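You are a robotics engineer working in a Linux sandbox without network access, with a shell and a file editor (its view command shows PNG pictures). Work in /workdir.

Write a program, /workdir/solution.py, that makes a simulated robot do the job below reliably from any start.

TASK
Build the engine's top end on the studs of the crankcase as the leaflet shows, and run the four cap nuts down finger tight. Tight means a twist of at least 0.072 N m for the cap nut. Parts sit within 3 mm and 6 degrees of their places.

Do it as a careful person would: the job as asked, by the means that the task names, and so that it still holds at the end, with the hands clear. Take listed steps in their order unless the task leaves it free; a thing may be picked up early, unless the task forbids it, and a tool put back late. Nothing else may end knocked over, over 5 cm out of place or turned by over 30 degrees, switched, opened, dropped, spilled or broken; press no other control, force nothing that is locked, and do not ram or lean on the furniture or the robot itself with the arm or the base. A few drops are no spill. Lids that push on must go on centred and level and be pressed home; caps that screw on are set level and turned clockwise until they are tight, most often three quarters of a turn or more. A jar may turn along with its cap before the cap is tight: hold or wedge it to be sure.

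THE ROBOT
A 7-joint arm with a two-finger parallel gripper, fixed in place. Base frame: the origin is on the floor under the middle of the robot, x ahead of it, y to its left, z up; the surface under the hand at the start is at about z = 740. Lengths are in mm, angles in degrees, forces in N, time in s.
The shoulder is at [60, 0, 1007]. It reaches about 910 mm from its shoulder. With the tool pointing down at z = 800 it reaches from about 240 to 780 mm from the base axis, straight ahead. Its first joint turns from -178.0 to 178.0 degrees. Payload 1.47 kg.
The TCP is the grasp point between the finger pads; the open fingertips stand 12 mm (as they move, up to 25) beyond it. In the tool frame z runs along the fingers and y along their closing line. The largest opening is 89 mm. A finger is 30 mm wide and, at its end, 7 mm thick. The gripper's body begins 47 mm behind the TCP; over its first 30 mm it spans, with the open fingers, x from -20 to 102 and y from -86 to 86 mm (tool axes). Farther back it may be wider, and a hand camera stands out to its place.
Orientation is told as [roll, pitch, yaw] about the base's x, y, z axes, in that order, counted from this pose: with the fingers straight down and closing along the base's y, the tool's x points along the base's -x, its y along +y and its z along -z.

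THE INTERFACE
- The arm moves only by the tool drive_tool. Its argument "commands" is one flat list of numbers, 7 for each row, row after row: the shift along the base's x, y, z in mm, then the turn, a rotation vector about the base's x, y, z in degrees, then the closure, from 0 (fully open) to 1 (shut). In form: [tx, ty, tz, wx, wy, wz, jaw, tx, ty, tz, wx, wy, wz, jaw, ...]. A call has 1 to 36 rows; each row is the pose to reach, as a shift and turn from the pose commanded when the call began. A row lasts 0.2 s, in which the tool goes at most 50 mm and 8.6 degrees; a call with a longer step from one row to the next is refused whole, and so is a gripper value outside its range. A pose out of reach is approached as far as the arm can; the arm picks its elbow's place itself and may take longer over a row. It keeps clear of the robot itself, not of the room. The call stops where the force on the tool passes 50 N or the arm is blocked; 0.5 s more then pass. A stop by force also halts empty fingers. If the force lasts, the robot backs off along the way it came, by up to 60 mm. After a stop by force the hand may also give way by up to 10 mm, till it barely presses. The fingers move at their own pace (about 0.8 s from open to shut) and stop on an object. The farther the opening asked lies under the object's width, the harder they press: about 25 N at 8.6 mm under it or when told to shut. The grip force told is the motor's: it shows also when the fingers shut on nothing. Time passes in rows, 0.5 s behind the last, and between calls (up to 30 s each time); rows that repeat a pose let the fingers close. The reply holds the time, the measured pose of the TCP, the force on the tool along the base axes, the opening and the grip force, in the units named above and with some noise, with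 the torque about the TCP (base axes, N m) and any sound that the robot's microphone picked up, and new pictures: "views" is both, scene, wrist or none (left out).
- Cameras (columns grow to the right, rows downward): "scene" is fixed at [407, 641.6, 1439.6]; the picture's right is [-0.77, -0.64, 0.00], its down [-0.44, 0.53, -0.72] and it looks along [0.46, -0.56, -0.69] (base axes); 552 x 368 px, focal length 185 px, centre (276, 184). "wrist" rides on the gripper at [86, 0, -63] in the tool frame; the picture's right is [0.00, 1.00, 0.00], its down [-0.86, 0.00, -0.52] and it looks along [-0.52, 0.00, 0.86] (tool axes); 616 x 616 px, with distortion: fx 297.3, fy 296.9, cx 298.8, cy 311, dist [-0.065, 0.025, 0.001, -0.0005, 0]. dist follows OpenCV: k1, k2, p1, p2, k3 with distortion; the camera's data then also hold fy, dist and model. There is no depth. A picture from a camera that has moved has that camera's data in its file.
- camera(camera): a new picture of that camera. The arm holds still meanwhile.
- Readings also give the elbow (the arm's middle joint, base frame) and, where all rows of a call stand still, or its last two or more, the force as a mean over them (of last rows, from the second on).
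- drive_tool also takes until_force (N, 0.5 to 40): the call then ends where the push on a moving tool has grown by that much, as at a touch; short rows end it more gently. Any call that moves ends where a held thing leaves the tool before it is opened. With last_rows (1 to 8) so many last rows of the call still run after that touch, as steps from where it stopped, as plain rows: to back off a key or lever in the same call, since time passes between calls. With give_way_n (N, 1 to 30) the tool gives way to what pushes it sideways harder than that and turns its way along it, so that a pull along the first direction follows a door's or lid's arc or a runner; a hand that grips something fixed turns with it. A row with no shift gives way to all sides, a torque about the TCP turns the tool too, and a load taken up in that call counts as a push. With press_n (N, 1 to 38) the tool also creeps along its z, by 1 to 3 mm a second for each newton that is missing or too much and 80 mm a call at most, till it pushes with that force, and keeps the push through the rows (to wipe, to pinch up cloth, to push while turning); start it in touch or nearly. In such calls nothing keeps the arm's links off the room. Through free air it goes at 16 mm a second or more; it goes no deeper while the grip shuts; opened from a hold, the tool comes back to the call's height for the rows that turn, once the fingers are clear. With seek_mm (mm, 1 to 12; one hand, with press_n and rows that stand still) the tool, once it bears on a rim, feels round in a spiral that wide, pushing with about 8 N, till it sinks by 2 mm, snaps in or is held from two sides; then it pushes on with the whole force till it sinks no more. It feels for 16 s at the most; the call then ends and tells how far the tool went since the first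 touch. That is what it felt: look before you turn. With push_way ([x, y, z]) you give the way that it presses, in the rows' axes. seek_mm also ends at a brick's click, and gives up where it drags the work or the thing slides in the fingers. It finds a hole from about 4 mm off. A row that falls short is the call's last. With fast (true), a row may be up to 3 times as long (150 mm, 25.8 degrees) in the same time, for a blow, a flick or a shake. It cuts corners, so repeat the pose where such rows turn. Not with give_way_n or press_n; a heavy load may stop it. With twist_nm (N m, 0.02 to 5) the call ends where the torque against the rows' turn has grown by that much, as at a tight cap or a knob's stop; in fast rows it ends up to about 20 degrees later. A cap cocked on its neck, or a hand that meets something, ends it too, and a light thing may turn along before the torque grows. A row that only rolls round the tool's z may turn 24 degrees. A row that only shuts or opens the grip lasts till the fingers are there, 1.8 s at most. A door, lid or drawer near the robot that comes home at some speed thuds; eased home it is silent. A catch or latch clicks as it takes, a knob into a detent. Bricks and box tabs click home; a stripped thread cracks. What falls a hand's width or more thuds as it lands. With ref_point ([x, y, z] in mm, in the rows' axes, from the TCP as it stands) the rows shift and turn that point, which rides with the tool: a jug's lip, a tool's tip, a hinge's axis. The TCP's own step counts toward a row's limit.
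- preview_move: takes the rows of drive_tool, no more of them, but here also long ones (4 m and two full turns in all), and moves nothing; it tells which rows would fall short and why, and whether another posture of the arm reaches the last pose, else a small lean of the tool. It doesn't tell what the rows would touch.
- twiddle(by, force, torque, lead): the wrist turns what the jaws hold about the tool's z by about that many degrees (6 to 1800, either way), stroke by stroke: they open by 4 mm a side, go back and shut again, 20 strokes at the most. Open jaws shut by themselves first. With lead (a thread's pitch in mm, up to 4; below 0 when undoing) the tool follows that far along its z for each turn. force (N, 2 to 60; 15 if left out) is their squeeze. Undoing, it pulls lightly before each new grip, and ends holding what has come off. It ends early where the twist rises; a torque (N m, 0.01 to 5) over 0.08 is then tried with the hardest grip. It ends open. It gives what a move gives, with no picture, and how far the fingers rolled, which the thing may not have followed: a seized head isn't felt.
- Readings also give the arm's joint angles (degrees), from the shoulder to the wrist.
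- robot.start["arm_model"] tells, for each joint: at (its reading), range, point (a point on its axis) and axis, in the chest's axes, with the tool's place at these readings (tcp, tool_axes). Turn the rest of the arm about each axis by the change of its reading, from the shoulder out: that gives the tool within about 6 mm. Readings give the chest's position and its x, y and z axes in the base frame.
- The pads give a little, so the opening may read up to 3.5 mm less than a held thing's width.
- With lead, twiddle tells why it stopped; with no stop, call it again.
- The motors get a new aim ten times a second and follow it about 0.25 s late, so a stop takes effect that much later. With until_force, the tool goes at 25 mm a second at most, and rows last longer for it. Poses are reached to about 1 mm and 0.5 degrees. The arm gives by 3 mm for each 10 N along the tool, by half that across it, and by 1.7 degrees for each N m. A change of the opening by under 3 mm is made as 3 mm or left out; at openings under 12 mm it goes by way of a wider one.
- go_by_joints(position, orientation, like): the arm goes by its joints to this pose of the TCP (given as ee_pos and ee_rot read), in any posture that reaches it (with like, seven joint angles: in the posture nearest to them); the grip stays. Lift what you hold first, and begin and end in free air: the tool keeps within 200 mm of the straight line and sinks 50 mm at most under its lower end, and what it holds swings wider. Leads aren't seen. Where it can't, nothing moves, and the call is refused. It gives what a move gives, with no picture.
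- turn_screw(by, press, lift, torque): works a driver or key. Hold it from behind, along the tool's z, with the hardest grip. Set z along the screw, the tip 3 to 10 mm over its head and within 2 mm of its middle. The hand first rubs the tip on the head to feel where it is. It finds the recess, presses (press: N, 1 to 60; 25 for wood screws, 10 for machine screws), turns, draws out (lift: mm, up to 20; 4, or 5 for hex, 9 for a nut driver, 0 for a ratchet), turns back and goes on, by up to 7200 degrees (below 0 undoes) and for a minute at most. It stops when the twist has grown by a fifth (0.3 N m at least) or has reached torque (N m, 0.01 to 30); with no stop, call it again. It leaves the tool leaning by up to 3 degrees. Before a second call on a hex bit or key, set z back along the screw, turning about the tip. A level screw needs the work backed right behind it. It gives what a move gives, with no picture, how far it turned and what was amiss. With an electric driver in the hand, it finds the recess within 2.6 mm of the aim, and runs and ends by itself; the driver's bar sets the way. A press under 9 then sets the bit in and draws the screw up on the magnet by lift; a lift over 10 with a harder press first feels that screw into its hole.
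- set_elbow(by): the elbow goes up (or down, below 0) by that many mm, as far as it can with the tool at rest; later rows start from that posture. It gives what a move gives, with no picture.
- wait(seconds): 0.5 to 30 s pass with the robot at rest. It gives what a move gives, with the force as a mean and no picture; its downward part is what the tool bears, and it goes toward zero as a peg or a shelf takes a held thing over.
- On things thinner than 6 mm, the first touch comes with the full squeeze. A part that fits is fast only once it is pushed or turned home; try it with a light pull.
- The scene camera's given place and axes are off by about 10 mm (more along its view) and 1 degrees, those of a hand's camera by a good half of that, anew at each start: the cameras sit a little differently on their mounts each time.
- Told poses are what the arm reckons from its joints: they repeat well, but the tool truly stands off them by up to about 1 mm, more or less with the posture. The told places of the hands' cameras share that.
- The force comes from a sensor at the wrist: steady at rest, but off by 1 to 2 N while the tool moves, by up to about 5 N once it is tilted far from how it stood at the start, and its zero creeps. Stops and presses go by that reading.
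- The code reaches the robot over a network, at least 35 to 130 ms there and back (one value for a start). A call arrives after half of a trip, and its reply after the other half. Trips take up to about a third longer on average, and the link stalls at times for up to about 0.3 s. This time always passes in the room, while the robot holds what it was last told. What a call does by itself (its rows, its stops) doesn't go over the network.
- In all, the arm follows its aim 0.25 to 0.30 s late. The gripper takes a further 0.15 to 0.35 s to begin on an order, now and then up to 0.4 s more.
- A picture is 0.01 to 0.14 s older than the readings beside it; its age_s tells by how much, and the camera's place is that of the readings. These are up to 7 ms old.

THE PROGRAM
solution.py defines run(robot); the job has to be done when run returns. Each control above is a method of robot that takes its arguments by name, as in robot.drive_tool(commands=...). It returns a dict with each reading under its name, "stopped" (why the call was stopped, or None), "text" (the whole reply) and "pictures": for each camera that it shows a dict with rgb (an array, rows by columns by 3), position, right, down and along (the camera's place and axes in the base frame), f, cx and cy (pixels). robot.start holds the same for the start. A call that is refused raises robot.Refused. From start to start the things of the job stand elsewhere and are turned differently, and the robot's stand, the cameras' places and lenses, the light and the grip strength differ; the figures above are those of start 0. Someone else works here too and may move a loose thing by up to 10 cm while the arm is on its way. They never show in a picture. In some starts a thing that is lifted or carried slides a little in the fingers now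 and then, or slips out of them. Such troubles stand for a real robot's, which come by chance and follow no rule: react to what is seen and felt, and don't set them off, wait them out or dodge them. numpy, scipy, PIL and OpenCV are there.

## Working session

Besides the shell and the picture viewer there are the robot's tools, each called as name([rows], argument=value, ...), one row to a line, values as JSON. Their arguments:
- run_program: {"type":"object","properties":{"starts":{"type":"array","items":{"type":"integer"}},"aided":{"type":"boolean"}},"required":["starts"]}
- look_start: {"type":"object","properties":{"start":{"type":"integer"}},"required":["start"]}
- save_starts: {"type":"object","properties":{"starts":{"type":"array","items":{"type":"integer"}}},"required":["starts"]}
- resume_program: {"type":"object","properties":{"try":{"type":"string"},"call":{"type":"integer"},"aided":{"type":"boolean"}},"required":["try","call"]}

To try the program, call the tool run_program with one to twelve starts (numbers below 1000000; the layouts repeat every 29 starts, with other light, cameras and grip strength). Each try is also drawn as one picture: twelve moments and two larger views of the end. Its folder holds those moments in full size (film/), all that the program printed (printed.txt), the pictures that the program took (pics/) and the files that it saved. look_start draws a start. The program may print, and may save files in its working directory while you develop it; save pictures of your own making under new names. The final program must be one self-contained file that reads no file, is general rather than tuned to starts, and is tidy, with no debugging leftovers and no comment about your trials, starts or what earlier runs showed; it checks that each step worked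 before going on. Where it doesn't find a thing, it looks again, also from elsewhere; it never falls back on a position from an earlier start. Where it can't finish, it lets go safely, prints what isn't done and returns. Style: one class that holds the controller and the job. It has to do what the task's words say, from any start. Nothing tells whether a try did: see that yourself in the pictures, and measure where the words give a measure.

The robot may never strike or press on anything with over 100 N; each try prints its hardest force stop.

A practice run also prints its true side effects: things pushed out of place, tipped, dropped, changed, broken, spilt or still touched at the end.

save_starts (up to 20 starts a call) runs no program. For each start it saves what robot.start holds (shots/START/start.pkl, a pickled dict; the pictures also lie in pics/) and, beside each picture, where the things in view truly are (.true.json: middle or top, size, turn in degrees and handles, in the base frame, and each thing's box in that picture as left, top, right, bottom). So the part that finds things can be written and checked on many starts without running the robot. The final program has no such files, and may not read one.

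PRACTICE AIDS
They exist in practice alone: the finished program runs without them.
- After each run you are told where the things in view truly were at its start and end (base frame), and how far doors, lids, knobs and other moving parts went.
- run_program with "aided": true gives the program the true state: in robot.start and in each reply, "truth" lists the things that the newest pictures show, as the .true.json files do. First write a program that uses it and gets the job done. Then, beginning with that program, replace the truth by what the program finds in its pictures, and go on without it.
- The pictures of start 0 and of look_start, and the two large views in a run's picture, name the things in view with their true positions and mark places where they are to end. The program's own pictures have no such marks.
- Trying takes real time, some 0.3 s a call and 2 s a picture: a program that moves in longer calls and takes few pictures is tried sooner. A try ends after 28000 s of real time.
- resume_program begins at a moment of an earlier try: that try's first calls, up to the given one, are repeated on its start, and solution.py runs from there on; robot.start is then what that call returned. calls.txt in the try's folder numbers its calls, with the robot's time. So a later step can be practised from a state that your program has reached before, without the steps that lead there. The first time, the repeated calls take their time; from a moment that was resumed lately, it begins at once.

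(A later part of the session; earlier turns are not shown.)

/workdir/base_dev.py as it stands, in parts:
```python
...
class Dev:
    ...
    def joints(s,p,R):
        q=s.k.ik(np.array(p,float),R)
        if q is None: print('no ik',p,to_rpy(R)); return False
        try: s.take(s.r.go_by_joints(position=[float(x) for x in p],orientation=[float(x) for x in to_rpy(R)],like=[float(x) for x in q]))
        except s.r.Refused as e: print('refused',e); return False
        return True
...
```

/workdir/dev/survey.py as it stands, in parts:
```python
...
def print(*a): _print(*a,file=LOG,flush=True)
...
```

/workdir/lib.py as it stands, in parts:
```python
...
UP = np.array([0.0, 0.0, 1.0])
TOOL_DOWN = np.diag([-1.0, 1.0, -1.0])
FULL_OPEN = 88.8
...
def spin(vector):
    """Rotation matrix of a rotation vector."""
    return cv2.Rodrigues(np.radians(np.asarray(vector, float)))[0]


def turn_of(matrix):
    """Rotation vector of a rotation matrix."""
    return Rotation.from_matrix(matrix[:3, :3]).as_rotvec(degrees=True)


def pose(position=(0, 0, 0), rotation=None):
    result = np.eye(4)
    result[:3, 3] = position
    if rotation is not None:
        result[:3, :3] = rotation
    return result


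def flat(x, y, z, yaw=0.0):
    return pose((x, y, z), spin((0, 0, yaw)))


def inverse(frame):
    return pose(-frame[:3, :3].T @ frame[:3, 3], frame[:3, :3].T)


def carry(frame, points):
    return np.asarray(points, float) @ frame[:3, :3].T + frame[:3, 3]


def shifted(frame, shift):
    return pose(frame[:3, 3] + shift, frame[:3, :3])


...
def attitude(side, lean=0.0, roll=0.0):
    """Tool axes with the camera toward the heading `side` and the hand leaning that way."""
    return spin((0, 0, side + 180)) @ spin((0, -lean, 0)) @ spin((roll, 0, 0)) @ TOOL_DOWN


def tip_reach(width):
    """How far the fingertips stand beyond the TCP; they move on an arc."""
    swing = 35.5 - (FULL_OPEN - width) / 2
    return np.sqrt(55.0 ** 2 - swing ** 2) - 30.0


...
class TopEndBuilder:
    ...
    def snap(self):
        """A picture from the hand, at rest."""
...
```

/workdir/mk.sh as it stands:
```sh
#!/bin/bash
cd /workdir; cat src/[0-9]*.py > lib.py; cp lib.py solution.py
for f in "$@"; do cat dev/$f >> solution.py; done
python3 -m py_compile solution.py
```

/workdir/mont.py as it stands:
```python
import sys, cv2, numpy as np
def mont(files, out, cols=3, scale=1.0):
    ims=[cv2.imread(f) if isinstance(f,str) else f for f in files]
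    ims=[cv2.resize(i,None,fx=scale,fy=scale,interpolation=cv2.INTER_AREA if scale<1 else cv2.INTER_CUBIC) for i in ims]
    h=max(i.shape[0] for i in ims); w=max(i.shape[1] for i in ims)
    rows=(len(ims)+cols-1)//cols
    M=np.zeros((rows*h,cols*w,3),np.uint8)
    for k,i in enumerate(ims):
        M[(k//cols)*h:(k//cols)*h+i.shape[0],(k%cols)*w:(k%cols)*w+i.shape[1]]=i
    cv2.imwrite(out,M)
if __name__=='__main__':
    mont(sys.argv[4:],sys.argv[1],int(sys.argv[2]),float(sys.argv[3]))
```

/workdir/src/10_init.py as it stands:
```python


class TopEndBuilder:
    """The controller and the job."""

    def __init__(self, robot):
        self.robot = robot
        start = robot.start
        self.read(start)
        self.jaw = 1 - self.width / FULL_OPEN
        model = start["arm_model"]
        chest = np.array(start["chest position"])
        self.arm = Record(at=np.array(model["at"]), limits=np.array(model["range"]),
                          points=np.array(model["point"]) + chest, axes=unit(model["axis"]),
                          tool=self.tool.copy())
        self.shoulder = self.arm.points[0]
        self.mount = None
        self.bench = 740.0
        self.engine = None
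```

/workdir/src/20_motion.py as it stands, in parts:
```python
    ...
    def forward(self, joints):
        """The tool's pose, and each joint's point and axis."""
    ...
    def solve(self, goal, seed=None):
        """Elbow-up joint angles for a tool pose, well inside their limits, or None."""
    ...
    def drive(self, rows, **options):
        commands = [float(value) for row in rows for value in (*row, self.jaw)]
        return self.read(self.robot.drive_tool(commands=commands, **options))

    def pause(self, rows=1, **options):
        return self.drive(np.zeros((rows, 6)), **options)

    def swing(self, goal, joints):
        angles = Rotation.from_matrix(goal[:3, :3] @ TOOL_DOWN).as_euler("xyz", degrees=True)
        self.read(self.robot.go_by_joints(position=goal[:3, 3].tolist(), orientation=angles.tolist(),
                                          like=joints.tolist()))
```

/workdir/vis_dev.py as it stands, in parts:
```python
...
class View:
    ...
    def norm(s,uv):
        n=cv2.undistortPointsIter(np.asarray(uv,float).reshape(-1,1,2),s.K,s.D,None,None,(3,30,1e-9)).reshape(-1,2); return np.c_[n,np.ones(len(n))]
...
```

```bash
cd /workdir && cat src/20_motion.py src/30_camera.py dev/survey.py
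```

```text
    # ------------------------------------------------------------------ kinematics

    def forward(self, joints):
        """The tool's pose, and each joint's point and axis."""
        rotation, shift, points, axes = np.eye(3), np.zeros(3), [], []
        for point, axis, angle in zip(self.arm.points, self.arm.axes, joints - self.arm.at):
            points.append(rotation @ point + shift)
            axes.append(rotation @ axis)
            rotation = rotation @ spin(axis * angle)
            shift = points[-1] - rotation @ point
        return pose(shift, rotation) @ self.arm.tool, np.array(points), np.array(axes)

    def solve(self, goal, seed=None):
        """Elbow-up joint angles for a tool pose, well inside their limits, or None."""
        wrist = carry(goal, (0, 0, -247)) - self.shoulder
        if np.linalg.norm(wrist) > 722:
            return None
        if seed is None:
            azimuth = heading(wrist)
            seed = [azimuth, 10, 0, 100, 0, 80, wrap(azimuth - heading(goal[:3, 1]) - 90)]
        joints = np.array(seed, float)
        ease = np.array([1, 1, 0.05, 1, 1, 1, 1])
        for _ in range(25):
            tool, points, axes = self.forward(joints)
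            error = np.r_[(goal[:3, 3] - tool[:3, 3]) / 300, np.radians(turn_of(goal @ inverse(tool)))]
            if np.abs(error).max() < 1e-3:
                break
            jacobian = np.vstack([np.cross(axes, tool[:3, 3] - points).T / 300, axes.T]) * ease
            step = ease * (jacobian.T @ np.linalg.solve(jacobian @ jacobian.T + 2e-4 * np.eye(6), error))
            joints += np.degrees(step * min(1.0, 0.5 / np.abs(step).max()))
        else:
            return None
        return joints

    # ------------------------------------------------------------------ moving

    def read(self, reply):
        rotation = Rotation.from_euler("xyz", reply["ee_rot"], degrees=True).as_matrix()
        self.tool = pose(reply["ee_pos"], rotation @ TOOL_DOWN)
        self.joints = np.array(reply["joint angles"], float)
        self.force = np.array(reply.get("mean force", reply["wrist_force"]), float)
        self.width = reply["gripper_width"]
        self.reply = reply
        return reply

    def drive(self, rows, **options):
        commands = [float(value) for row in rows for value in (*row, self.jaw)]
        return self.read(self.robot.drive_tool(commands=commands, **options))

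    def pause(self, rows=1, **options):
        return self.drive(np.zeros((rows, 6)), **options)

    def swing(self, goal, joints):
        angles = Rotation.from_matrix(goal[:3, :3] @ TOOL_DOWN).as_euler("xyz", degrees=True)
        self.read(self.robot.go_by_joints(position=goal[:3, 3].tolist(), orientation=angles.tolist(),
                                          like=joints.tolist()))

    # ------------------------------------------------------------------ the hand camera

    def snap(self):
        """A picture from the hand, at rest."""
        picture = self.pause(views="wrist")["pictures"]["wrist"]
        told = np.array([picture["right"], picture["down"], picture["along"]]).T
        told = Rotation.from_matrix(told).as_matrix()
        if self.mount is None:
            self.mount = pose(told.T @ (picture["position"] - self.tool[:3, 3]))
            self.told_axes = self.tool[:3, :3].T @ told
        lens = np.array([[picture["f"], 0, picture["cx"]], [0, picture["fy"], picture["cy"]], [0, 0, 1]])
        view = Record(rgb=np.ascontiguousarray(picture["rgb"]), lens=lens, dist=np.array(picture["dist"], float),
                      told=pose(self.tool[:3, 3], told), tool=self.tool.copy(), width=self.width)
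        return self.develop(view)

    def develop(self, view):
        """Sets the picture's true camera pose and marks what the hand doesn't hide."""
        view.eye = view.told @ self.mount
        view.clear = np.ones(view.rgb.shape[:2], np.uint8)
        weights = np.linspace(0, 1, 6)[:, None, None, None]
        for piece in hand_pieces(view.width)[:9]:
            points = (weights * piece[:, None] + (1 - weights) * piece[None]).reshape(-1, 3)
            local = carry(inverse(view.eye) @ view.tool, points)
            ahead = np.hypot(local[:, 0], local[:, 1]) < 2.2 * local[:, 2]
            if ahead.sum() > 2:
                pixels = self.project(view, carry(view.tool, points[ahead]))
                cv2.fillConvexPoly(view.clear, cv2.convexHull(np.round(pixels).astype(np.int32)), 0)
        view.clear[[0, -1]] = view.clear[:, [0, -1]] = 0
        view.clear = cv2.erode(view.clear, np.ones((5, 5), np.uint8))
        return view

    @staticmethod
    def project(view, points):
        local = carry(inverse(view.eye), points)
        depth = np.maximum(local[..., 2], 0.3 * np.hypot(local[..., 0], local[..., 1]) + 1e-6)
        x, y = local[..., 0] / depth, local[..., 1] / depth
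        k1, k2, p1, p2, k3 = view.dist
        r = x * x + y * y
        gain = 1 + r * (k1 + r * (k2 + r * k3))
        u = x * gain + 2 * p1 * x * y + p2 * (r + 2 * x * x)
        v = y * gain + 2 * p2 * x * y + p1 * (r + 2 * y * y)
        return np.stack([u * view.lens[0, 0] + view.lens[0, 2], v * view.lens[1, 1] + view.lens[1, 2]], -1)

    @staticmethod
    def sight_lines(view, pixels):
        """Directions in the camera's frame, with a depth of one."""
        pixels = np.asarray(pixels, float).reshape(-1, 1, 2)
        plane = cv2.undistortPointsIter(pixels, view.lens, view.dist, None, None, (3, 20, 1e-8))[:, 0]
        return np.c_[plane, np.ones(len(plane))]

    @staticmethod
    def sample(image, pixels, mode=cv2.INTER_LINEAR):
        flat_pixels = np.asarray(pixels, np.float32).reshape(-1, 2)
        count = len(flat_pixels)
        padded = np.resize(flat_pixels, (count // 512 + 1, 512, 2))
        values = cv2.remap(image, padded, None, mode)
        return values.reshape(-1, *image.shape[2:])[:count].reshape(*np.shape(pixels)[:-1], *image.shape[2:])

    @staticmethod
    def lattice(frame, half_x, half_y, step):
        """Points of a level grid round a frame's origin: rows along y, columns along x."""
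        x, y = np.meshgrid(np.arange(-half_x, half_x + step / 2, step), np.arange(-half_y, half_y + step / 2, step))
        return carry(frame, np.stack([x, y, np.zeros_like(x)], -1))

    def rectify(self, view, points):
        """The picture's colours at the points, and where it shows them."""
        pixels = self.project(view, points)
        return self.sample(view.rgb, pixels), self.sample(view.clear, pixels, cv2.INTER_NEAREST) > 0

    def calibrate(self, views):
        """Finds how the camera truly sits on the hand from features that the pictures share."""
        sift, matcher = cv2.SIFT_create(1500, contrastThreshold=0.015, enable_precise_upscale=True), cv2.BFMatcher()
        features = []
        for view in views:
            mask = cv2.erode(view.clear, np.ones((51, 51), np.uint8))
            spots, marks = sift.detectAndCompute(cv2.cvtColor(view.rgb, cv2.COLOR_RGB2GRAY), mask)
            features.append((self.sight_lines(view, [spot.pt for spot in spots]), marks))
        pairs, lines = [], []
        for i, j in itertools.combinations(range(len(views)), 2):
            for best, second in matcher.knnMatch(features[i][1], features[j][1], k=2):
                if best.distance < 0.7 * second.distance:
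                    pairs.append((i, j))
                    lines.append((features[i][0][best.queryIdx], features[j][0][best.trainIdx]))
        pairs, lines = np.array(pairs), unit(lines)
        told, first = np.array([view.told for view in views]), self.mount

        def misses(change, chosen):
            eyes = (told @ first @ pose(change[:3], spin(change[3:])))[pairs[chosen]]
            rays = np.einsum("nkij,nkj->nki", eyes[..., :3, :3], lines[chosen])
            base = eyes[:, 1, :3, 3] - eyes[:, 0, :3, 3]
            normals = np.cross(base[:, None], rays)
            return 300 * np.sum(rays[:, 0] * normals[:, 1], -1) / np.sqrt(np.sum(normals ** 2, (1, 2)) + 1e-6)

        change = np.zeros(6)
        for gate, scale in ((30, 4), (6, 1), (2, 0.4)):
            chosen = np.abs(misses(change, slice(None))) < gate
            change = least_squares(misses, change, args=(chosen,), loss="cauchy", f_scale=scale).x
        self.mount = first @ pose(change[:3], spin(change[3:]))
        for view in views:
            self.develop(view)
        return np.sum(np.abs(misses(change, slice(None))) < 1)

    def camera_pose(self, eye, side, tilt):
        """The tool pose that puts the camera at `eye`, looking away from `side`, `tilt` off the vertical."""
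        rotation = attitude(side, tilt - CAMERA_PITCH)
        return pose(eye - rotation @ self.told_axes @ self.mount[:3, 3], rotation)


import pickle, time
LOG=open("log.txt","w")
_print=print
def print(*a): _print(*a,file=LOG,flush=True)
def run(robot):
    b=TopEndBuilder(robot); t0=time.time(); V=[]; TR={}
    def shot(tag):
        v=b.snap(); v.tag=tag; v.q=b.joints; V.append(v)
        for t in b.reply.get('truth',[]): TR[(t['name'],tuple(t['centre']))]=t
        return v
    def goto(T):
        q=b.solve(T)
        if q is None or abs(q[6])>168 or q[3]<8 or q[3]>170 or q[5]<10: return False
        try: b.swing(T,q); return True
        except robot.Refused as e: print('refused',e); return False
    shot('start'); S=b.shoulder*[1,1,0]
    az0=heading(b.tool[:3,3]-S)
    for az in (az0-35,az0,az0+35):
        print(goto(b.camera_pose(S+bearing(az)*450+UP*1230,az+25,8)),b.joints); shot('over')
    P=b.lattice(flat(450,100,748),500,760,4); red=np.zeros(P.shape[:2]); n=np.zeros(P.shape[:2])
    for v in V:
        im,ok=b.rectify(v,P); im=im.astype(float)+5
        red+=ok&(im[...,0]>2.2*im[...,1])&(im[...,1]<1.4*im[...,2]); n+=ok
    red=np.minimum(1,2*red/np.maximum(n,1)).astype(np.float32); best=(-1,)
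    for yaw in range(0,180,3):
        L=np.abs(b.lattice(flat(0,0,0,-yaw),140,140,4)); d=np.maximum(L[...,0]-93,L[...,1]-72)
        K=((d<0)&(d>-22))*1.-((d>6)&(d<25))*1.
        sc=cv2.filter2D(red,-1,K.astype(np.float32)); k=np.unravel_index(sc.argmax(),sc.shape)
        if sc[k]>best[0]: best=(sc[k],P[k],yaw)
    _,c,yaw=best
    if bearing(yaw+90)@(c-S)<0: yaw-=180
    E=flat(c[0],c[1],740,yaw); E=shifted(E,E[:3,0]*5); print('engine',best[0],E[:3,3],yaw)
    for k,(X,Y) in enumerate([(-255,-130),(-255,130),(-85,130),(-85,-130),(85,-130),(85,130),(255,130),(255,-130)]):
        eye=carry(E,(X,Y,385)); done=False
        for pull in (0,40,80,120,160,200):
            az=heading(eye-S); e=eye-bearing(az)*pull
            for ds in np.array((70,40,100,10))*(1 if k%2 else -1):
                if goto(b.camera_pose(e,az+ds,8)): done=True; break
            if done: break
        print(X,Y,pull,ds,b.joints); shot('survey')
    top=carry(E,(0,0,300)); az=heading(top-S)
    for ds in (-135,-45,45,135):
        print(goto(pose(top,attitude(az+ds))),b.joints); shot('stud')
    m0=b.mount.copy(); n=b.calibrate(V); D=inverse(m0)@b.mount; print('cal',n,D[:3,3],turn_of(D))
    pickle.dump(dict(V=V,TR=list(TR.values()),E=E,m0=m0,mount=b.mount,told_axes=b.told_axes,arm=b.arm,start={k:v for k,v in robot.start.items() if k!='pictures'}),open('survey.pk','wb'))
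    print(time.time()-t0)
```

View /workdir/start0/pics/000_scene.png

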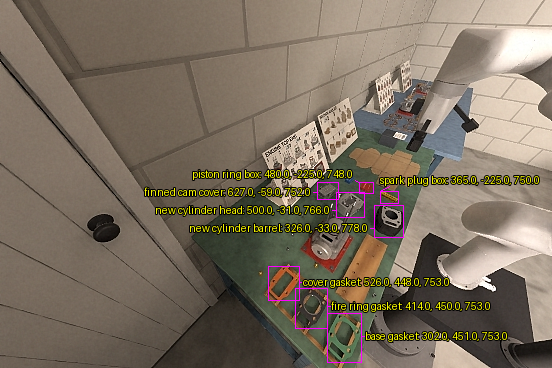

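View /workdir/start0/pics/000_wrist.png

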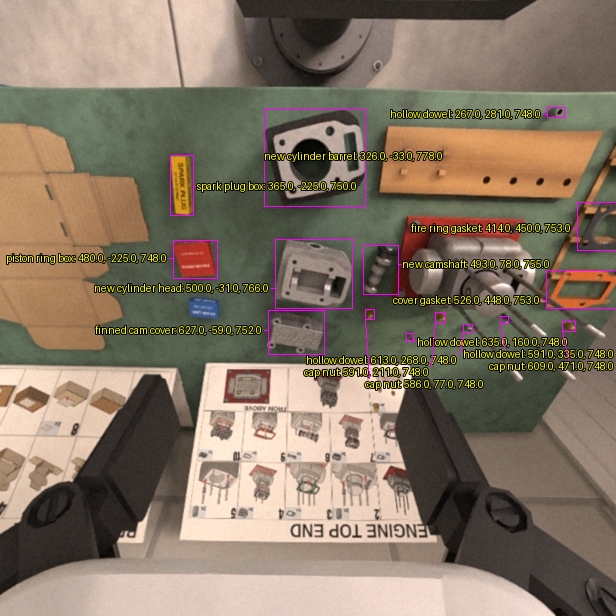

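```bash
cd /workdir && cat base_dev.py | head -80; python3 -c "
import json
for f in ['shots/0/pics/000_wrist.true.json']:
    import glob
    fs=glob.glob('shots/0/**/*.true.json',recursive=True); print(fs)
    for g in fs:
        d=json.load(open(g))
        for t in (d if isinstance(d,list) else d['things']): print(t)
" | cut -c1-330; ls runs runs/005_start0 | head -80
```

```text
import numpy as np, cv2, pickle, json, time
from scipy.spatial.transform import Rotation as Rot
R0=np.diag([-1.,1.,-1.])
def rpy(r): return Rot.from_euler('xyz',r,degrees=True).as_matrix()@R0
def to_rpy(R): return Rot.from_matrix(R@R0).as_euler('xyz',degrees=True)
def rv(w): return Rot.from_rotvec(np.asarray(w,float),degrees=True).as_matrix()
def axrot(a,t):
    K=np.array([[0,-a[2],a[1]],[a[2],0,-a[0]],[-a[1],a[0],0]]); return np.eye(3)+np.sin(t)*K+(1-np.cos(t))*K@K
class Kin:
    def __init__(s,start):
        m=start['arm_model']; s.at=np.array(m['at']); s.rng=np.array(m['range']); s.pt=np.array(m['point'])+start['chest position']
        s.ax=np.array(m['axis']); s.ax/=np.linalg.norm(s.ax,axis=1)[:,None]; s.tcp=np.array(m['tcp'])+start['chest position']; s.R=rpy(start['ee_rot'])
    def fk(s,q):
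        R=np.eye(3); t=np.zeros(3); P=[];A=[]
        for i in range(7):
            P.append(R@s.pt[i]+t); A.append(R@s.ax[i]); M=axrot(s.ax[i],np.radians(q[i]-s.at[i]))
            t=t+R@(s.pt[i]-M@s.pt[i]); R=R@M
        return R@s.tcp+t,R@s.R,np.array(P),np.array(A)
    def ik(s,p,R,q0=None,free=False):
        if q0 is None:
            az=np.degrees(np.arctan2(p[1],p[0]-60)); yaw=to_rpy(R)[2]
            q0=[az,0,0,90,0,90,(az-yaw)%360-180]
        q=np.array(q0,float); W=np.array([1,1,1 if free else .05,1,1,1,1])
        for it in range(60):
            x,Q,P,A=s.fk(q); e=np.r_[(p-x)/300,Rot.from_matrix(R@Q.T).as_rotvec()]
            if np.abs(e).max()<2e-4: return q
            J=np.vstack([np.cross(A,x-P).T/300,A.T])*W
            dq=W*(J.T@np.linalg.solve(J@J.T+1e-4*np.eye(6),e)); dq*=min(1,.4/np.abs(dq).max())
            q=np.clip(q+np.degrees(dq),s.rng[:,0]+3,s.rng[:,1]-3)
        return None
class Dev:
    def __init__(s,robot):
        s.r=robot; s.take(robot.start); s.jaw=0.; s.n=0
        if 'arm_model' in robot.start: s.k=Kin(robot.start)
    def take(s,r):
        s.last=r; s.p=np.array(r['ee_pos'],float); s.R=rpy(r['ee_rot']); s.q=np.array(r['joint angles']); s.f=np.array(r['wrist_force']); s.w=r['gripper_width']; return r
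    def go(s,p=None,R=None,jaw=None,step=45,rstep=8,hold=1,**kw):
        p=s.p if p is None else np.array(p,float); R=s.R if R is None else R
        if jaw is not None: s.jaw=jaw
        while True:
            d=p-s.p; w=Rot.from_matrix(R@s.R.T).as_rotvec(degrees=True)
            n=max(1,int(np.ceil(max(np.linalg.norm(d)/step,np.linalg.norm(w)/rstep))))
            m=min(n,32)
            rows=[list(d*(k+1)/n)+list(w*(k+1)/n)+[s.jaw] for k in range(m)]
            if m==n: rows+= [rows[-1]]*hold
            s.take(s.r.drive_tool(commands=[float(x) for r in rows for x in r],**kw))
            if s.last['stopped']:
                print('STOP',s.last['stopped'],s.p,s.f); break
            if m==n: break
        return s.last
    def joints(s,p,R):
        q=s.k.ik(np.array(p,float),R)
        if q is None: print('no ik',p,to_rpy(R)); return False
        try: s.take(s.r.go_by_joints(position=[float(x) for x in p],orientation=[float(x) for x in to_rpy(R)],like=[float(x) for x in q]))
        except s.r.Refused as e: print('refused',e); return False
        return True
    def hop(s,p,R,hi=1130):
        if s.k.ik(np.array(p,float),R) is None: print('no ik low',p,to_rpy(R)); return False
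        if s.p[2]<hi-5: s.go([s.p[0],s.p[1],hi])
        if not s.joints([p[0],p[1],max(hi,p[2])],R): return False
        s.go(p,R,hold=2); return True
    def shot(s,name,cam='wrist'):
        r=s.r.camera(camera=cam); p=r['pictures'][cam]
        pickle.dump({'pic':p,'ee_pos':s.last['ee_pos'],'ee_rot':s.last['ee_rot'],'truth':r.get('truth'),'width':s.last['gripper_width'],'q':s.q},open(name+'.pkl','wb'))
        cv2.imwrite(name+'.png',p['rgb'][:,:,::-1]); s.truth=r.get('truth'); return p
    def look(s,t,dist,yaw,tilt,name):
        R=rpy([0,-(tilt-31.2),yaw]); a=R@np.array([-.5178,0,.8555])
        c=np.array(t)-a*dist; p=c-R@np.array([86,0,-63])
        if s.hop(p,R):
            s.shot(name); print(name,np.round(p),s.last['ee_pos'],s.last['ee_rot'],s.last['joint angles'])
['shots/0/pics/000_wrist.true.json', 'shots/0/pics/000_scene.true.json']
{'name': 'new cylinder barrel', 'centre': [326.0, -33.0, 778.0], 'size': [110.0, 92.0, 76.0], 'yaw': -77.0, 'tilt': 0, 'foot_top_z': [740.0, 816.0], 'box': [264, 109, 365, 206]}
{'name': 'new cylinder head', 'centre': [500.0, -31.0, 766.0], 'size': [110.0, 92.0, 52.0], 'yaw': -102.0, 'tilt': 0, 'foot_top_z': [740.0, 792.0], 'box': [275, 239, 352, 308]}
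{'name': 'finned cam cover', 'centre': [627.0, -59.0, 752.0], 'size': [101.0, 74.0, 25.0], 'yaw': -102.0, 'tilt': 0, 'foot_top_z': [740.0, 765.0], 'box': [268, 310, 324, 354]}
{'name': 'base gasket', 'centre': [302.0, 451.0, 753.0], 'size': [101.0, 74.0, 1.0], 'yaw': -91.0, 'tilt': 0, 'foot_top_z': [752.0, 753.0]}
{'name': 'fire ring gasket', 'centre': [414.0, 450.0, 753.0], 'size': [101.0, 74.0, 2.0], 'yaw': -91.0, 'tilt': 0, 'foot_top_z': [752.0, 753.0], 'box': [577, 202, 618, 250]}
{'name': 'cover gasket', 'centre': [526.0, 448.0, 753.0], 'size': [101.0, 74.0, 1.0], 'yaw': -91.0, 'tilt': 0, 'foot_top_z': [752.0, 753.0], 'box': [546, 270, 616, 308]}
{'name': 'hollow dowel', 'centre': [635.0, 160.0, 748.0], 'size': [10.0, 10.0, 16.0], 'yaw': -62.0, 'tilt': 0, 'foot_top_z': [740.0, 756.0], 'box': [406, 333, 413, 341]}
{'name': 'hollow dowel', 'centre': [591.0, 335.0, 748.0], 'size': [10.0, 10.0, 16.0], 'yaw': -40.0, 'tilt': 0, 'foot_top_z': [740.0, 756.0], 'box': [500, 316, 508, 323]}
{'name': 'hollow dowel', 'centre': [613.0, 268.0, 748.0], 'size': [10.0, 10.0, 16.0], 'yaw': 28.0, 'tilt': 0, 'foot_top_z': [740.0, 756.0], 'box': [463, 324, 472, 332]}
{'name': 'hollow dowel', 'centre': [267.0, 281.0, 748.0], 'size': [10.0, 10.0, 16.0], 'yaw': 21.0, 'tilt': 0, 'foot_top_z': [740.0, 756.0], 'box': [547, 107, 564, 117]}
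{'name': 'new camshaft', 'centre': [493.0, 78.0, 755.0], 'size': [80.0, 32.0, 32.0], 'yaw': -14.0, 'tilt': 2, 'foot_top_z': [737.0, 772.0], 'box': [363, 245, 398, 294]}
{'name': 'cap nut', 'centre': [609.0, 471.0, 748.0], 'size': [16.0, 16.0, 17.0], 'yaw': 132.0, 'tilt': 0, 'foot_top_z': [740.0, 757.0], 'box': [562, 321, 575, 331]}
{'name': 'cap nut', 'centre': [591.0, 211.0, 748.0], 'size': [16.0, 16.0, 17.0], 'yaw': 117.0, 'tilt': 0, 'foot_top_z': [740.0, 757.0], 'box': [435, 312, 445, 322]}
{'name': 'cap nut', 'centre': [586.0, 77.0, 748.0], 'size': [16.0, 16.0, 17.0], 'yaw': 155.0, 'tilt': 0, 'foot_top_z': [740.0, 757.0], 'box': [365, 309, 374, 319]}
{'name': 'spark plug box', 'centre': [365.0, -225.0, 750.0], 'size': [78.0, 20.0, 20.0], 'yaw': -6.0, 'tilt': 0, 'foot_top_z': [740.0, 760.0], 'box': [170, 155, 193, 215]}
{'name': 'piston ring box', 'centre': [480.0, -225.0, 748.0], 'size': [56.0, 56.0, 16.0], 'yaw': -86.0, 'tilt': 0, 'foot_top_z': [740.0, 756.0], 'box': [173, 240, 217, 278]}
{'name': 'new cylinder barrel', 'centre': [326.0, -33.0, 778.0], 'size': [110.0, 92.0, 76.0], 'yaw': -77.0, 'tilt': 0, 'foot_top_z': [740.0, 816.0], 'box': [374, 205, 403, 237]}
{'name': 'new cylinder head', 'centre': [500.0, -31.0, 766.0], 'size': [110.0, 92.0, 52.0], 'yaw': -102.0, 'tilt': 0, 'foot_top_z': [740.0, 792.0], 'box': [336, 192, 364, 217]}
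{'name': 'finned cam cover', 'centre': [627.0, -59.0, 752.0], 'size': [101.0, 74.0, 25.0], 'yaw': -102.0, 'tilt': 0, 'foot_top_z': [740.0, 765.0], 'box': [317, 182, 338, 199]}
{'name': 'base gasket', 'centre': [302.0, 451.0, 753.0], 'size': [101.0, 74.0, 1.0], 'yaw': -91.0, 'tilt': 0, 'foot_top_z': [752.0, 753.0], 'box': [327, 313, 361, 362]}
{'name': 'fire ring gasket', 'centre': [414.0, 450.0, 753.0], 'size': [101.0, 74.0, 2.0], 'yaw': -91.0, 'tilt': 0, 'foot_top_z': [752.0, 753.0], 'box': [295, 288, 327, 328]}
{'name': 'cover gasket', 'centre': [526.0, 448.0, 753.0], 'size': [101.0, 74.0, 1.0], 'yaw': -91.0, 'tilt': 0, 'foot_top_z': [752.0, 753.0], 'box': [268, 266, 299, 300]}
{'name': 'hollow dowel', 'centre': [635.0, 160.0, 748.0], 'size': [10.0, 10.0, 16.0], 'yaw': -62.0, 'tilt': 0, 'foot_top_z': [740.0, 756.0]}
{'name': 'hollow dowel', 'centre': [591.0, 335.0, 748.0], 'size': [10.0, 10.0, 16.0], 'yaw': -40.0, 'tilt': 0, 'foot_top_z': [740.0, 756.0]}
{'name': 'hollow dowel', 'centre': [613.0, 268.0, 748.0], 'size': [10.0, 10.0, 16.0], 'yaw': 28.0, 'tilt': 0, 'foot_top_z': [740.0, 756.0]}
{'name': 'hollow dowel', 'centre': [267.0, 281.0, 748.0], 'size': [10.0, 10.0, 16.0], 'yaw': 21.0, 'tilt': 0, 'foot_top_z': [740.0, 756.0]}
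{'name': 'new camshaft', 'centre': [493.0, 78.0, 755.0], 'size': [80.0, 32.0, 32.0], 'yaw': -14.0, 'tilt': 2, 'foot_top_z': [737.0, 772.0]}
{'name': 'cap nut', 'centre': [609.0, 471.0, 748.0], 'size': [16.0, 16.0, 17.0], 'yaw': 132.0, 'tilt': 0, 'foot_top_z': [740.0, 757.0]}
{'name': 'cap nut', 'centre': [591.0, 211.0, 748.0], 'size': [16.0, 16.0, 17.0], 'yaw': 117.0, 'tilt': 0, 'foot_top_z': [740.0, 757.0]}
{'name': 'cap nut', 'centre': [586.0, 77.0, 748.0], 'size': [16.0, 16.0, 17.0], 'yaw': 155.0, 'tilt': 0, 'foot_top_z': [740.0, 757.0]}
{'name': 'spark plug box', 'centre': [365.0, -225.0, 750.0], 'size': [78.0, 20.0, 20.0], 'yaw': -6.0, 'tilt': 0, 'foot_top_z': [740.0, 760.0], 'box': [380, 191, 398, 203]}
{'name': 'piston ring box', 'centre': [480.0, -225.0, 748.0], 'size': [56.0, 56.0, 16.0], 'yaw': -86.0, 'tilt': 0, 'foot_top_z': [740.0, 756.0], 'box': [359, 182, 373, 193]}
runs:
002_start1
003_start0
004_start0
005_start0
006_start0
007_start3
008_start3
009_start0
009_start18
010_start1
010_start2
010_start3
010_start4
010_start5
010_start6
010_start7
010_start8
010_start9
011_start10
011_start11
011_start12
011_start13
011_start14
011_start15
011_start16
011_start17
011_start19

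runs/005_start0:
barrel_s.pkl
barrel_s.png
barrel_s2.pkl
barrel_s2.png
barrel_top1.pkl
barrel_top1.png
barrel_top2.pkl
barrel_top2.png
block1.pkl
block1.png
calls.txt
cam_top.pkl
cam_top.png
case_s1.pkl
case_s1.png
case_s4.pkl
case_s4.png
case_top.pkl
case_top.png
case_top2.pkl
case_top2.png
cover_s.pkl
cover_s.png
cover_top.pkl
cover_top.png
film
film.png
g1_top.pkl
g1_top.png
g2_top.pkl
g2_top.png
g3_top.pkl
g3_top.png
head_s.pkl
head_s.png
head_s2.pkl
head_s2.png
head_top0.pkl
head_top0.png
head_top1.pkl
head_top1.png
head_top2.pkl
head_top2.png
nut_s.pkl
nut_s.png
pics
printed.txt
solution.py
```

```bash
cd /workdir && python3 mont.py v/a.png 3 0.8 runs/005_start0/{barrel_top1,barrel_s,barrel_s2,head_top1,head_s,head_s2}.png && python3 mont.py v/b.png 3 0.8 runs/005_start0/{cover_top,cover_s,cam_top,nut_s,case_top,case_s1}.png
```

```text
(no output)
```

View /workdir/v/a.png

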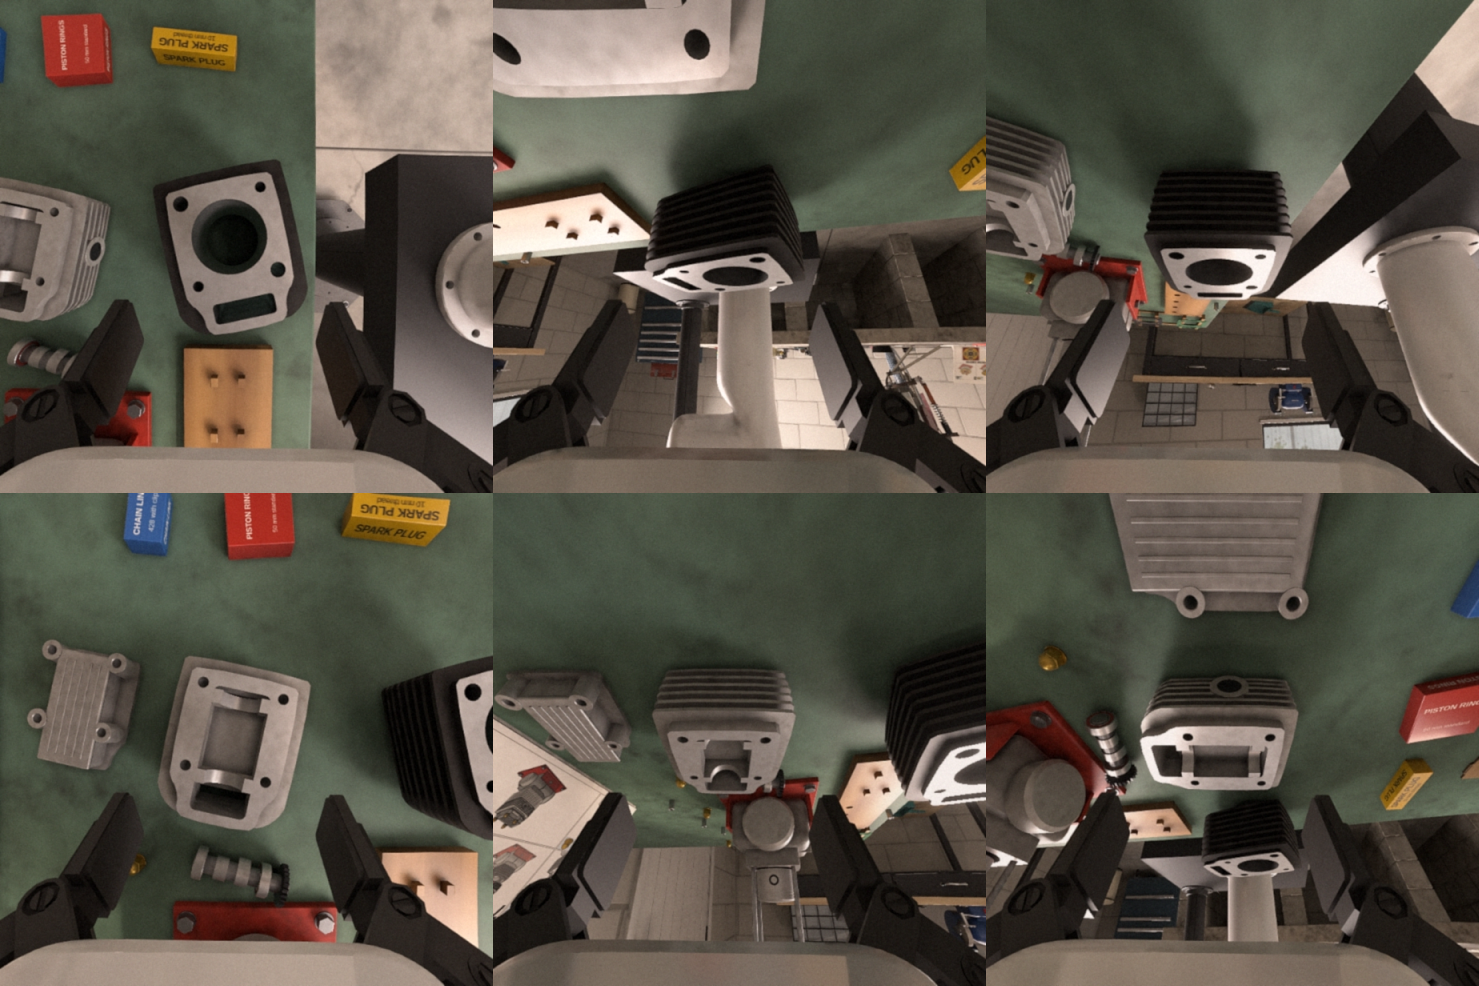

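View /workdir/v/b.png

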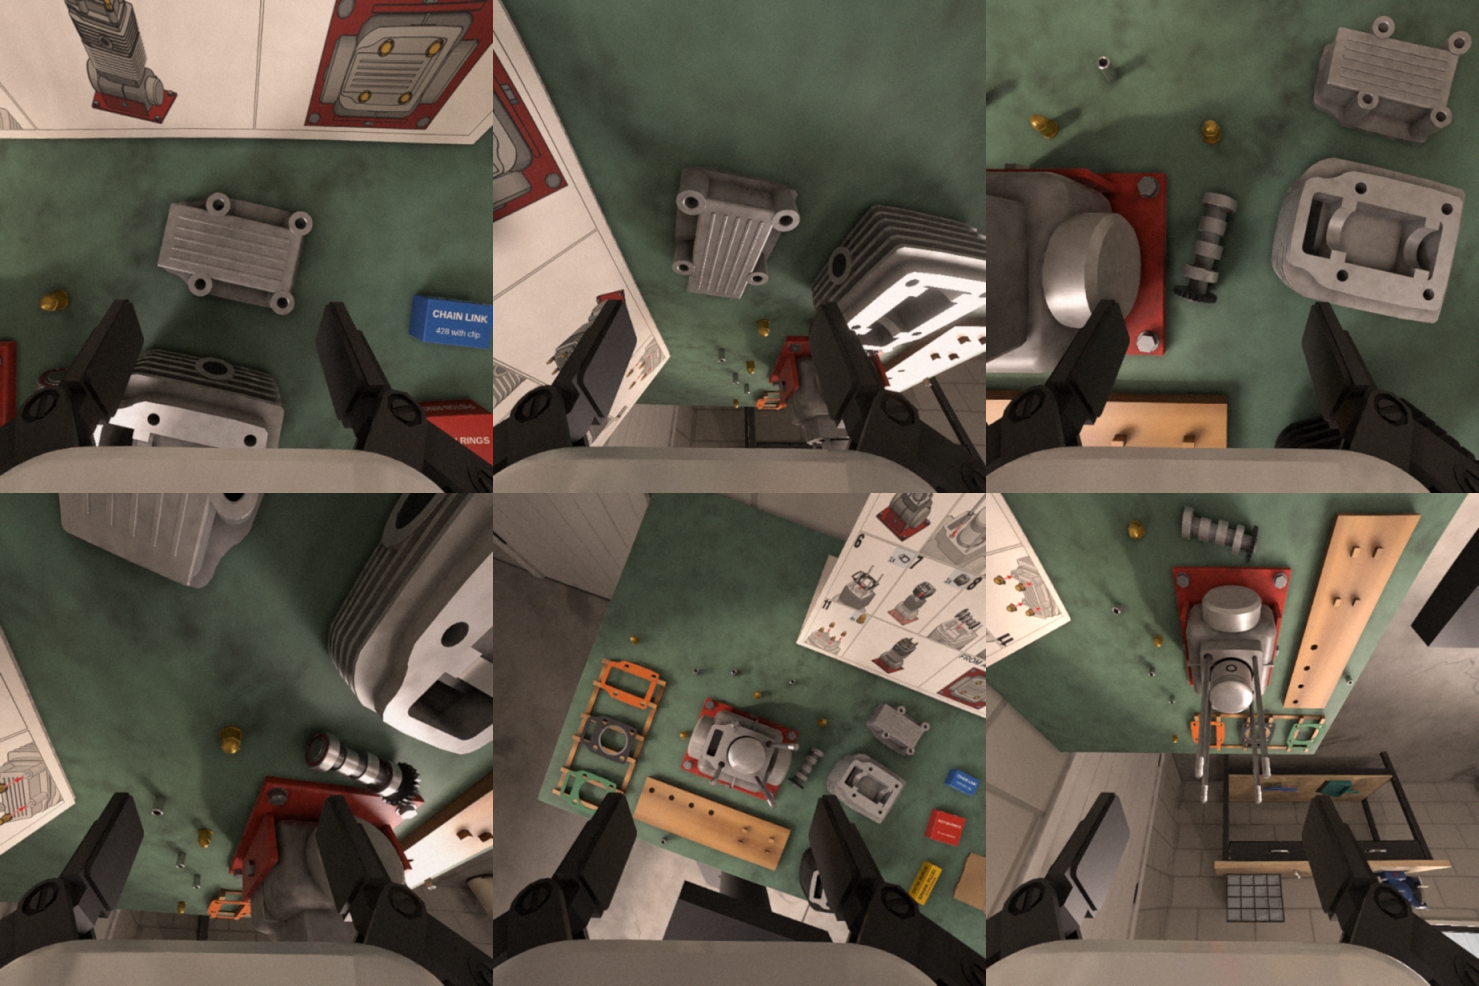

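```bash
cd /workdir && sed -i 's|self.jaw = 1 - self.width / FULL_OPEN|self.jaw = 0.0|' src/10_init.py && cat >> src/20_motion.py <<'EOF'

    def follow(self, path, **options):
        """Drives through poses, one to a row; False if a stop ended it."""
        for first in range(0, len(path), 34):
            rows = [np.r_[goal[:3, 3] - self.tool[:3, 3], turn_of(goal @ inverse(self.tool))]
                    for goal in path[first:first + 34]]
            if self.drive(rows, **options)["stopped"]:
                return False
        return True

    def glide(self, goal, pace=30.0, **options):
        """A straight move of `pace` mm a row at the most."""
        start = self.tool
        shift, turn = goal[:3, 3] - start[:3, 3], turn_of(goal @ inverse(start))
        count = int(max(np.linalg.norm(shift) / pace, np.linalg.norm(turn) / min(7.5, pace / 3))) + 1
        return self.follow([pose(start[:3, 3] + shift * part, spin(turn * part) @ start[:3, :3])
                            for part in np.arange(1, count + 1) / count], **options)

    def settle(self, goal, pace=30.0):
        """A straight move through free air that is corrected until the tool stands exactly there."""
        for _ in range(4):
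            if not self.glide(goal, pace):
                return False
            if np.linalg.norm(goal[:3, 3] - self.tool[:3, 3]) < 0.25:
                break
        return np.linalg.norm(goal[:3, 3] - self.tool[:3, 3]) < 2

    def set_width(self, width):
        self.jaw = float(np.clip(1 - width / FULL_OPEN, 0, 1))
        self.pause()
        self.pause(2)
EOF
cat > dev/x.py <<'EOF'


import pickle, time
LOG=open("log.txt","w")
_print=print
np.set_printoptions(precision=1,suppress=True,linewidth=200)
def print(*a): _print(*a,file=LOG,flush=True)
E0=flat(478.9,201.9,0,-90.3)
class X(TopEndBuilder):
    def __init__(s,robot):
        if 'arm_model' not in robot.start: robot.start['arm_model']=pickle.load(open('/workdir/shots/0/start.pkl','rb'))['arm_model']
        super().__init__(robot)
        st=pickle.load(open('/workdir/shots/0/start.pkl','rb'))
        s.arm.tool=pose(st['ee_pos'],TOOL_DOWN); s.arm.at=np.array(st['arm_model']['at'])
        s.E=E0; s.n=0
    def T(s,X,Y,z,side=0,lean=0,roll=0,at=(0,0,0)):
        R=s.E[:3,:3]@attitude(side,lean,roll); return pose(carry(s.E,(X,Y,z))-R@np.array(at,float),R)
    def st(s,tag=''):
        L=inverse(s.E)@s.tool
        print(tag,'t',s.reply['t'],'tcp',L[:3,3],'F',s.E[:3,:3].T@s.force,'M',np.round(s.E[:3,:3].T@s.reply['ft_torque'],3).tolist(),'w',s.width,s.reply['gripper_force'],'stop',s.reply['stopped'],s.reply.get('sound'),s.reply.get('sounds'))
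    def hop(s,T,hi=1120,pace=30):
        if s.tool[2,3]<hi-5: s.glide(shifted(s.tool,UP*(hi-s.tool[2,3])),pace)
        top=shifted(T,UP*max(0,hi-T[2,3])); q=s.solve(top); print('hop',q,s.solve(T))
        s.swing(top,q); s.settle(T)
    def arc(s,T,hi=1120,pace=25):
        if s.tool[2,3]<hi-5: s.glide(shifted(s.tool,UP*(hi-s.tool[2,3])),pace)
        top=shifted(T,UP*max(0,hi-T[2,3])); q0=s.joints.copy(); q1=s.solve(top); print('arc',q0,q1)
        n=int(max(np.abs(q1-q0).max()/4,np.linalg.norm(top[:3,3]-s.tool[:3,3])/pace))+2
        off=s.tool[:3,3]-s.forward(q0)[0][:3,3]
        s.follow([shifted(s.forward(q0+(q1-q0)*k/n)[0],off*(1-k/n)) for k in range(1,n+1)]); s.settle(T,pace)
    def truth(s,*names,save=None):
        s.pause(views='both'); seen={}
        for t in s.reply.get('truth',[]): seen[(t['name'],tuple(t['centre']))]=t
        for t in seen.values():
            if any(n in t['name'] for n in names): print('  ',t['name'],carry(inverse(s.E),t['centre']),'yaw',t['yaw'],'tilt',t['tilt'],t['foot_top_z'])
        if save: cv2.imwrite(save+'.png',s.reply['pictures']['wrist']['rgb'][:,:,::-1])
        return list(seen.values())
    def keep(s,name):
        v=s.snap(); v.truth=s.reply.get('truth'); pickle.dump(v,open(name+'.pk','wb')); cv2.imwrite(name+'.png',v.rgb[:,:,::-1]); return v
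    def creep(s,d,n,tag='',lim=12):
        for k in range(n):
            s.drive([np.r_[d,0,0,0]]*3); s.st(tag)
            if np.linalg.norm(s.force-s.zero)>lim: break
    def tare(s):
        s.pause(3); s.zero=s.force.copy(); s.st('tare')
EOF
cat > dev/e1.py <<'EOF'
def run(robot):
    b=X(robot)
    def dowel(p,stud,side,lean):
        R=b.E[:3,:3]@attitude(side,lean)
        tip=tip_reach(10)
        # dowel axis crosses the fingertip's edge at x=0; lowest corner 1 mm over the table
        zed=741+15*np.sin(np.radians(lean)) if lean else 748
        at=np.array([0,0,tip])
        G=pose(np.r_[p,zed]-R@at,R)
        b.set_width(30); b.hop(shifted(G,UP*30)); b.settle(G,10); b.st('at dowel'); b.set_width(0); b.st('shut'); b.truth('dowel')
        b.glide(shifted(G,UP*30),8)
        up=zed-740
        T=b.T(*stud,995+up+3,side,lean,at=at); b.arc(T); b.tare(); b.keep('d%d'%stud[0])
        b.glide(shifted(T,-UP*14),1,until_force=3); b.st('thread')
        print(b.reply['text'])
        if b.reply['stopped']:
            return False
        return up,at
    up,at=dowel((591,335),(-28,-27),-135,30)
    b.glide(b.T(-28,-27,836+up+8,-135,30,at=at),5,until_force=4); b.st('down'); b.truth('dowel',save='down')
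    b.tare(); b.creep((0,0,-1),20,'creep'); b.truth('dowel',save='down2')
    b.set_width(18); b.st('open'); b.truth('dowel',save='down3')
    b.glide(shifted(b.tool,-b.tool[:3,2]*60),10); b.truth('dowel',save='down4')
EOF
./mk.sh x.py e1.py
```

```text
(no output)
```

run_program(starts=[0], aided=true)

```text
start 0: the program crashed; ended at 36 s after 24 calls; force stops 0; side effects: top dowel1 is still touched; picture: runs/012_start0/film.png
truly, at the start (base frame, mm): new cylinder barrel middle [326.0, -33.0, 778.0], turned -77.0 degrees; new cylinder head middle [500.0, -31.0, 766.0], turned -102.0 degrees; finned cam cover middle [627.0, -59.0, 752.0], turned -102.0 degrees; base gasket middle [302.0, 451.0, 753.0], turned -91.0 degrees; fire ring gasket middle [414.0, 450.0, 753.0], turned -91.0 degrees; cover gasket middle [526.0, 448.0, 753.0], turned -91.0 degrees; hollow dowel middle [635.0, 160.0, 748.0], turned -62.0 degrees; hollow dowel middle [591.0, 335.0, 748.0], turned -40.0 degrees; hollow dowel middle [613.0, 268.0, 748.0], turned 28.0 degrees; hollow dowel middle [267.0, 281.0, 748.0], turned 21.0 degrees; new camshaft middle [493.0, 78.0, 755.0], turned -14.0 degrees; cap nut middle [609.0, 471.0, 748.0], turned 132.0 degrees; cap nut middle [591.0, 211.0, 748.0], turned 117.0 degrees; cap nut middle [586.0, 77.0, 748.0], turned 155.0 degrees; spark plug box middle [365.0, -225.0, 750.0], turned -6.0 degrees; piston ring box middle [480.0, -225.0, 748.0], turned -86.0 degrees
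truly, at the end (base frame, mm): new cylinder barrel middle [326.0, -33.0, 778.0], turned -77.0 degrees; new cylinder head middle [500.0, -31.0, 766.0], turned -102.0 degrees; finned cam cover middle [627.0, -59.0, 752.0], turned -102.0 degrees; base gasket middle [302.0, 451.0, 753.0], turned -91.0 degrees; fire ring gasket middle [414.0, 450.0, 753.0], turned -91.0 degrees; cover gasket middle [526.0, 448.0, 753.0], turned -91.0 degrees; hollow dowel middle [635.0, 160.0, 748.0], turned -62.0 degrees; hollow dowel middle [452.0, 231.0, 1002.0], turned -41.0 degrees; hollow dowel middle [613.0, 268.0, 748.0], turned 28.0 degrees; new camshaft middle [493.0, 78.0, 755.0], turned -14.0 degrees; cap nut middle [470.0, 316.0, 748.0], turned -78.0 degrees; cap nut middle [591.0, 211.0, 748.0], turned 117.0 degrees; dowel block middle [330.0, 207.0, 749.0], turned -90.0 degrees; gasket rest middle [414.0, 449.0, 746.0], turned -91.0 degrees
Traceback (most recent call last):
  File "solution.py", line 384, in run
    up,at=dowel((591,335),(-28,-27),-135,30)
    ^^^^^
TypeError: cannot unpack non-iterable bool object
```

```bash
cd /workdir && cat runs/012_start0/log.txt; cat runs/012_start0/calls.txt | cut -c1-150; python3 mont.py v/a.png 1 1.0 runs/012_start0/d-28.png
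```

```text
hop [ 45.   32.7  -0.   52.3 -30.1  94.5 -92.2] [ 42.2  41.2  -0.1  89.5 -37.9  54.4 -68.5]
at dowel t 16.4 tcp [-142.3  102.4  770. ] F [ 0.  -0.5  0.4] M [0.02, 0.02, 0.02] w 30.0 0.1 stop None None None
shut t 18.7 tcp [-142.2  102.5  770. ] F [ 0.1 -0.3  0.6] M [0.01, 0.06, 0.03] w 10.0 24.8 stop None None None
   hollow dowel [ 41.1 156.3 748. ] yaw -62.0 tilt 0 [740.0, 756.0]
   hollow dowel [-133.7  111.4  748. ] yaw -40.0 tilt 0 [740.0, 756.0]
   hollow dowel [-66.8 133.8 748. ] yaw 28.0 tilt 0 [740.0, 756.0]
   dowel block [  -4.3 -148.9  749. ] yaw -90.0 tilt 0 [740.0, 759.0]
arc [ 43.8  33.6   2.4  50.5 -31.3  95.9 -92.1] [ 47.4  -7.2  -0.  104.4 -30.1  85.1 -84.1]
tare t 32.5 tcp [ -37.1  -35.4 1028.6] F [-0.  -0.4  0.1] M [0.04, -0.01, 0.02] w 10.0 24.5 stop None None None
thread t 35.6 tcp [ -37.   -35.9 1023.5] F [-0.3 -0.5  0.7] M [0.02, -0.04, 0.0] w 10.0 25.1 stop stopped in row 9: the force on the tool changed by as much as was asked; the commanded pose now lies on the row's line, as far along as the tool got None None
t: 35.6
ee_pos: [443.2, 239.1, 1023.5]
ee_rot: [0.0, -29.9, -45.3]
wrist_force: [-0.5, 0.3, 0.7]
ft_torque: [-0.04, -0.02, 0.0]
gripper_width: 10.0
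gripper_force: 25.1
joint angles: [41.6, -6.3, 4.3, 118.6, -31.3, 71.3, -77.6]
elbow: [72.3, 15.8, 1304.2]
joints allow a turn about the tool's z of: [250.0, -90.0]
chest position: [0.1, -0.2, 1007.0]
chest axes: [[1.0, 0.0, 0.0], [0.0, 1.0, 0.0], [0.0, 0.0, 1.0]]
stopped in row 9: the force on the tool changed by as much as was asked; the commanded pose now lies on the row's line, as far along as the tool got
1 1.6 s drive_tool
2 2.5 s drive_tool
3 7.7 s go_by_joints
4 10.5 s drive_tool
5 11.3 s drive_tool
6 12.0 s drive_tool
7 12.8 s drive_tool
8 14.1 s drive_tool
9 14.9 s drive_tool
10 15.6 s drive_tool
11 16.4 s drive_tool
12 17.8 s drive_tool
13 18.7 s drive_tool
14 19.5 s drive_tool
15 20.9 s drive_tool
16 24.2 s drive_tool
17 27.7 s drive_tool
18 29.1 s drive_tool
19 29.9 s drive_tool
20 30.6 s drive_tool
21 31.4 s drive_tool
22 32.5 s drive_tool
23 33.3 s drive_tool
24 35.6 s drive_tool
```

View /workdir/v/a.png

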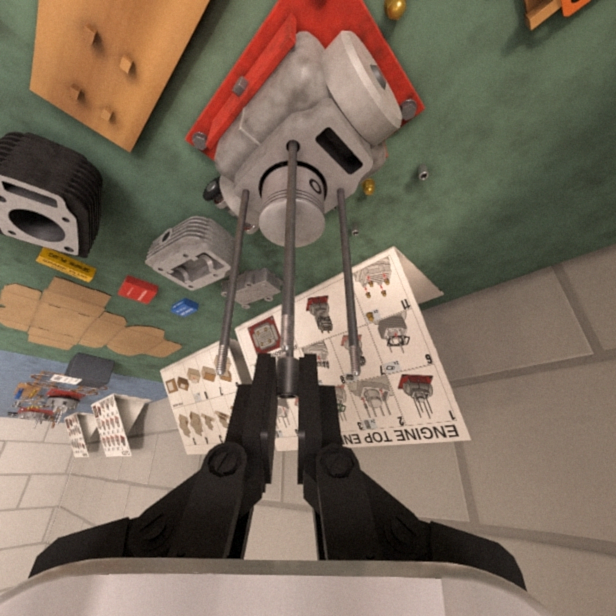

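```bash
cd /workdir && cat > dev/e1.py <<'EOF'
def run(robot):
    b=X(robot); b.jaw=1.
    b.zero=np.zeros(3); b.st('start')
    b.creep((0,0,-0.7),14,'creep',lim=9); b.truth('dowel',save='c1')
    if np.linalg.norm(b.force)>5:
        b.pause(3,press_n=8,seek_mm=3,push_way=[0,0,-1]); b.st('seek'); print(b.reply['text'].splitlines()[-1]); b.truth('dowel',save='c2')
    if b.tool[2,3]>1019: return
    z=b.tool[2,3]
    b.glide(shifted(b.tool,UP*(836+8.5+21.5+6-z)),5,until_force=5); b.st('down'); b.truth('dowel',save='down')
    b.tare(); b.creep((0,0,-1),20,'creep'); b.truth('dowel',save='down2')
    b.set_width(18); b.st('open'); b.truth('dowel',save='down3')
    b.glide(shifted(b.tool,-b.tool[:3,2]*60),10); b.truth('dowel',save='down4')
EOF
./mk.sh x.py e1.py
```

```text
(no output)
```

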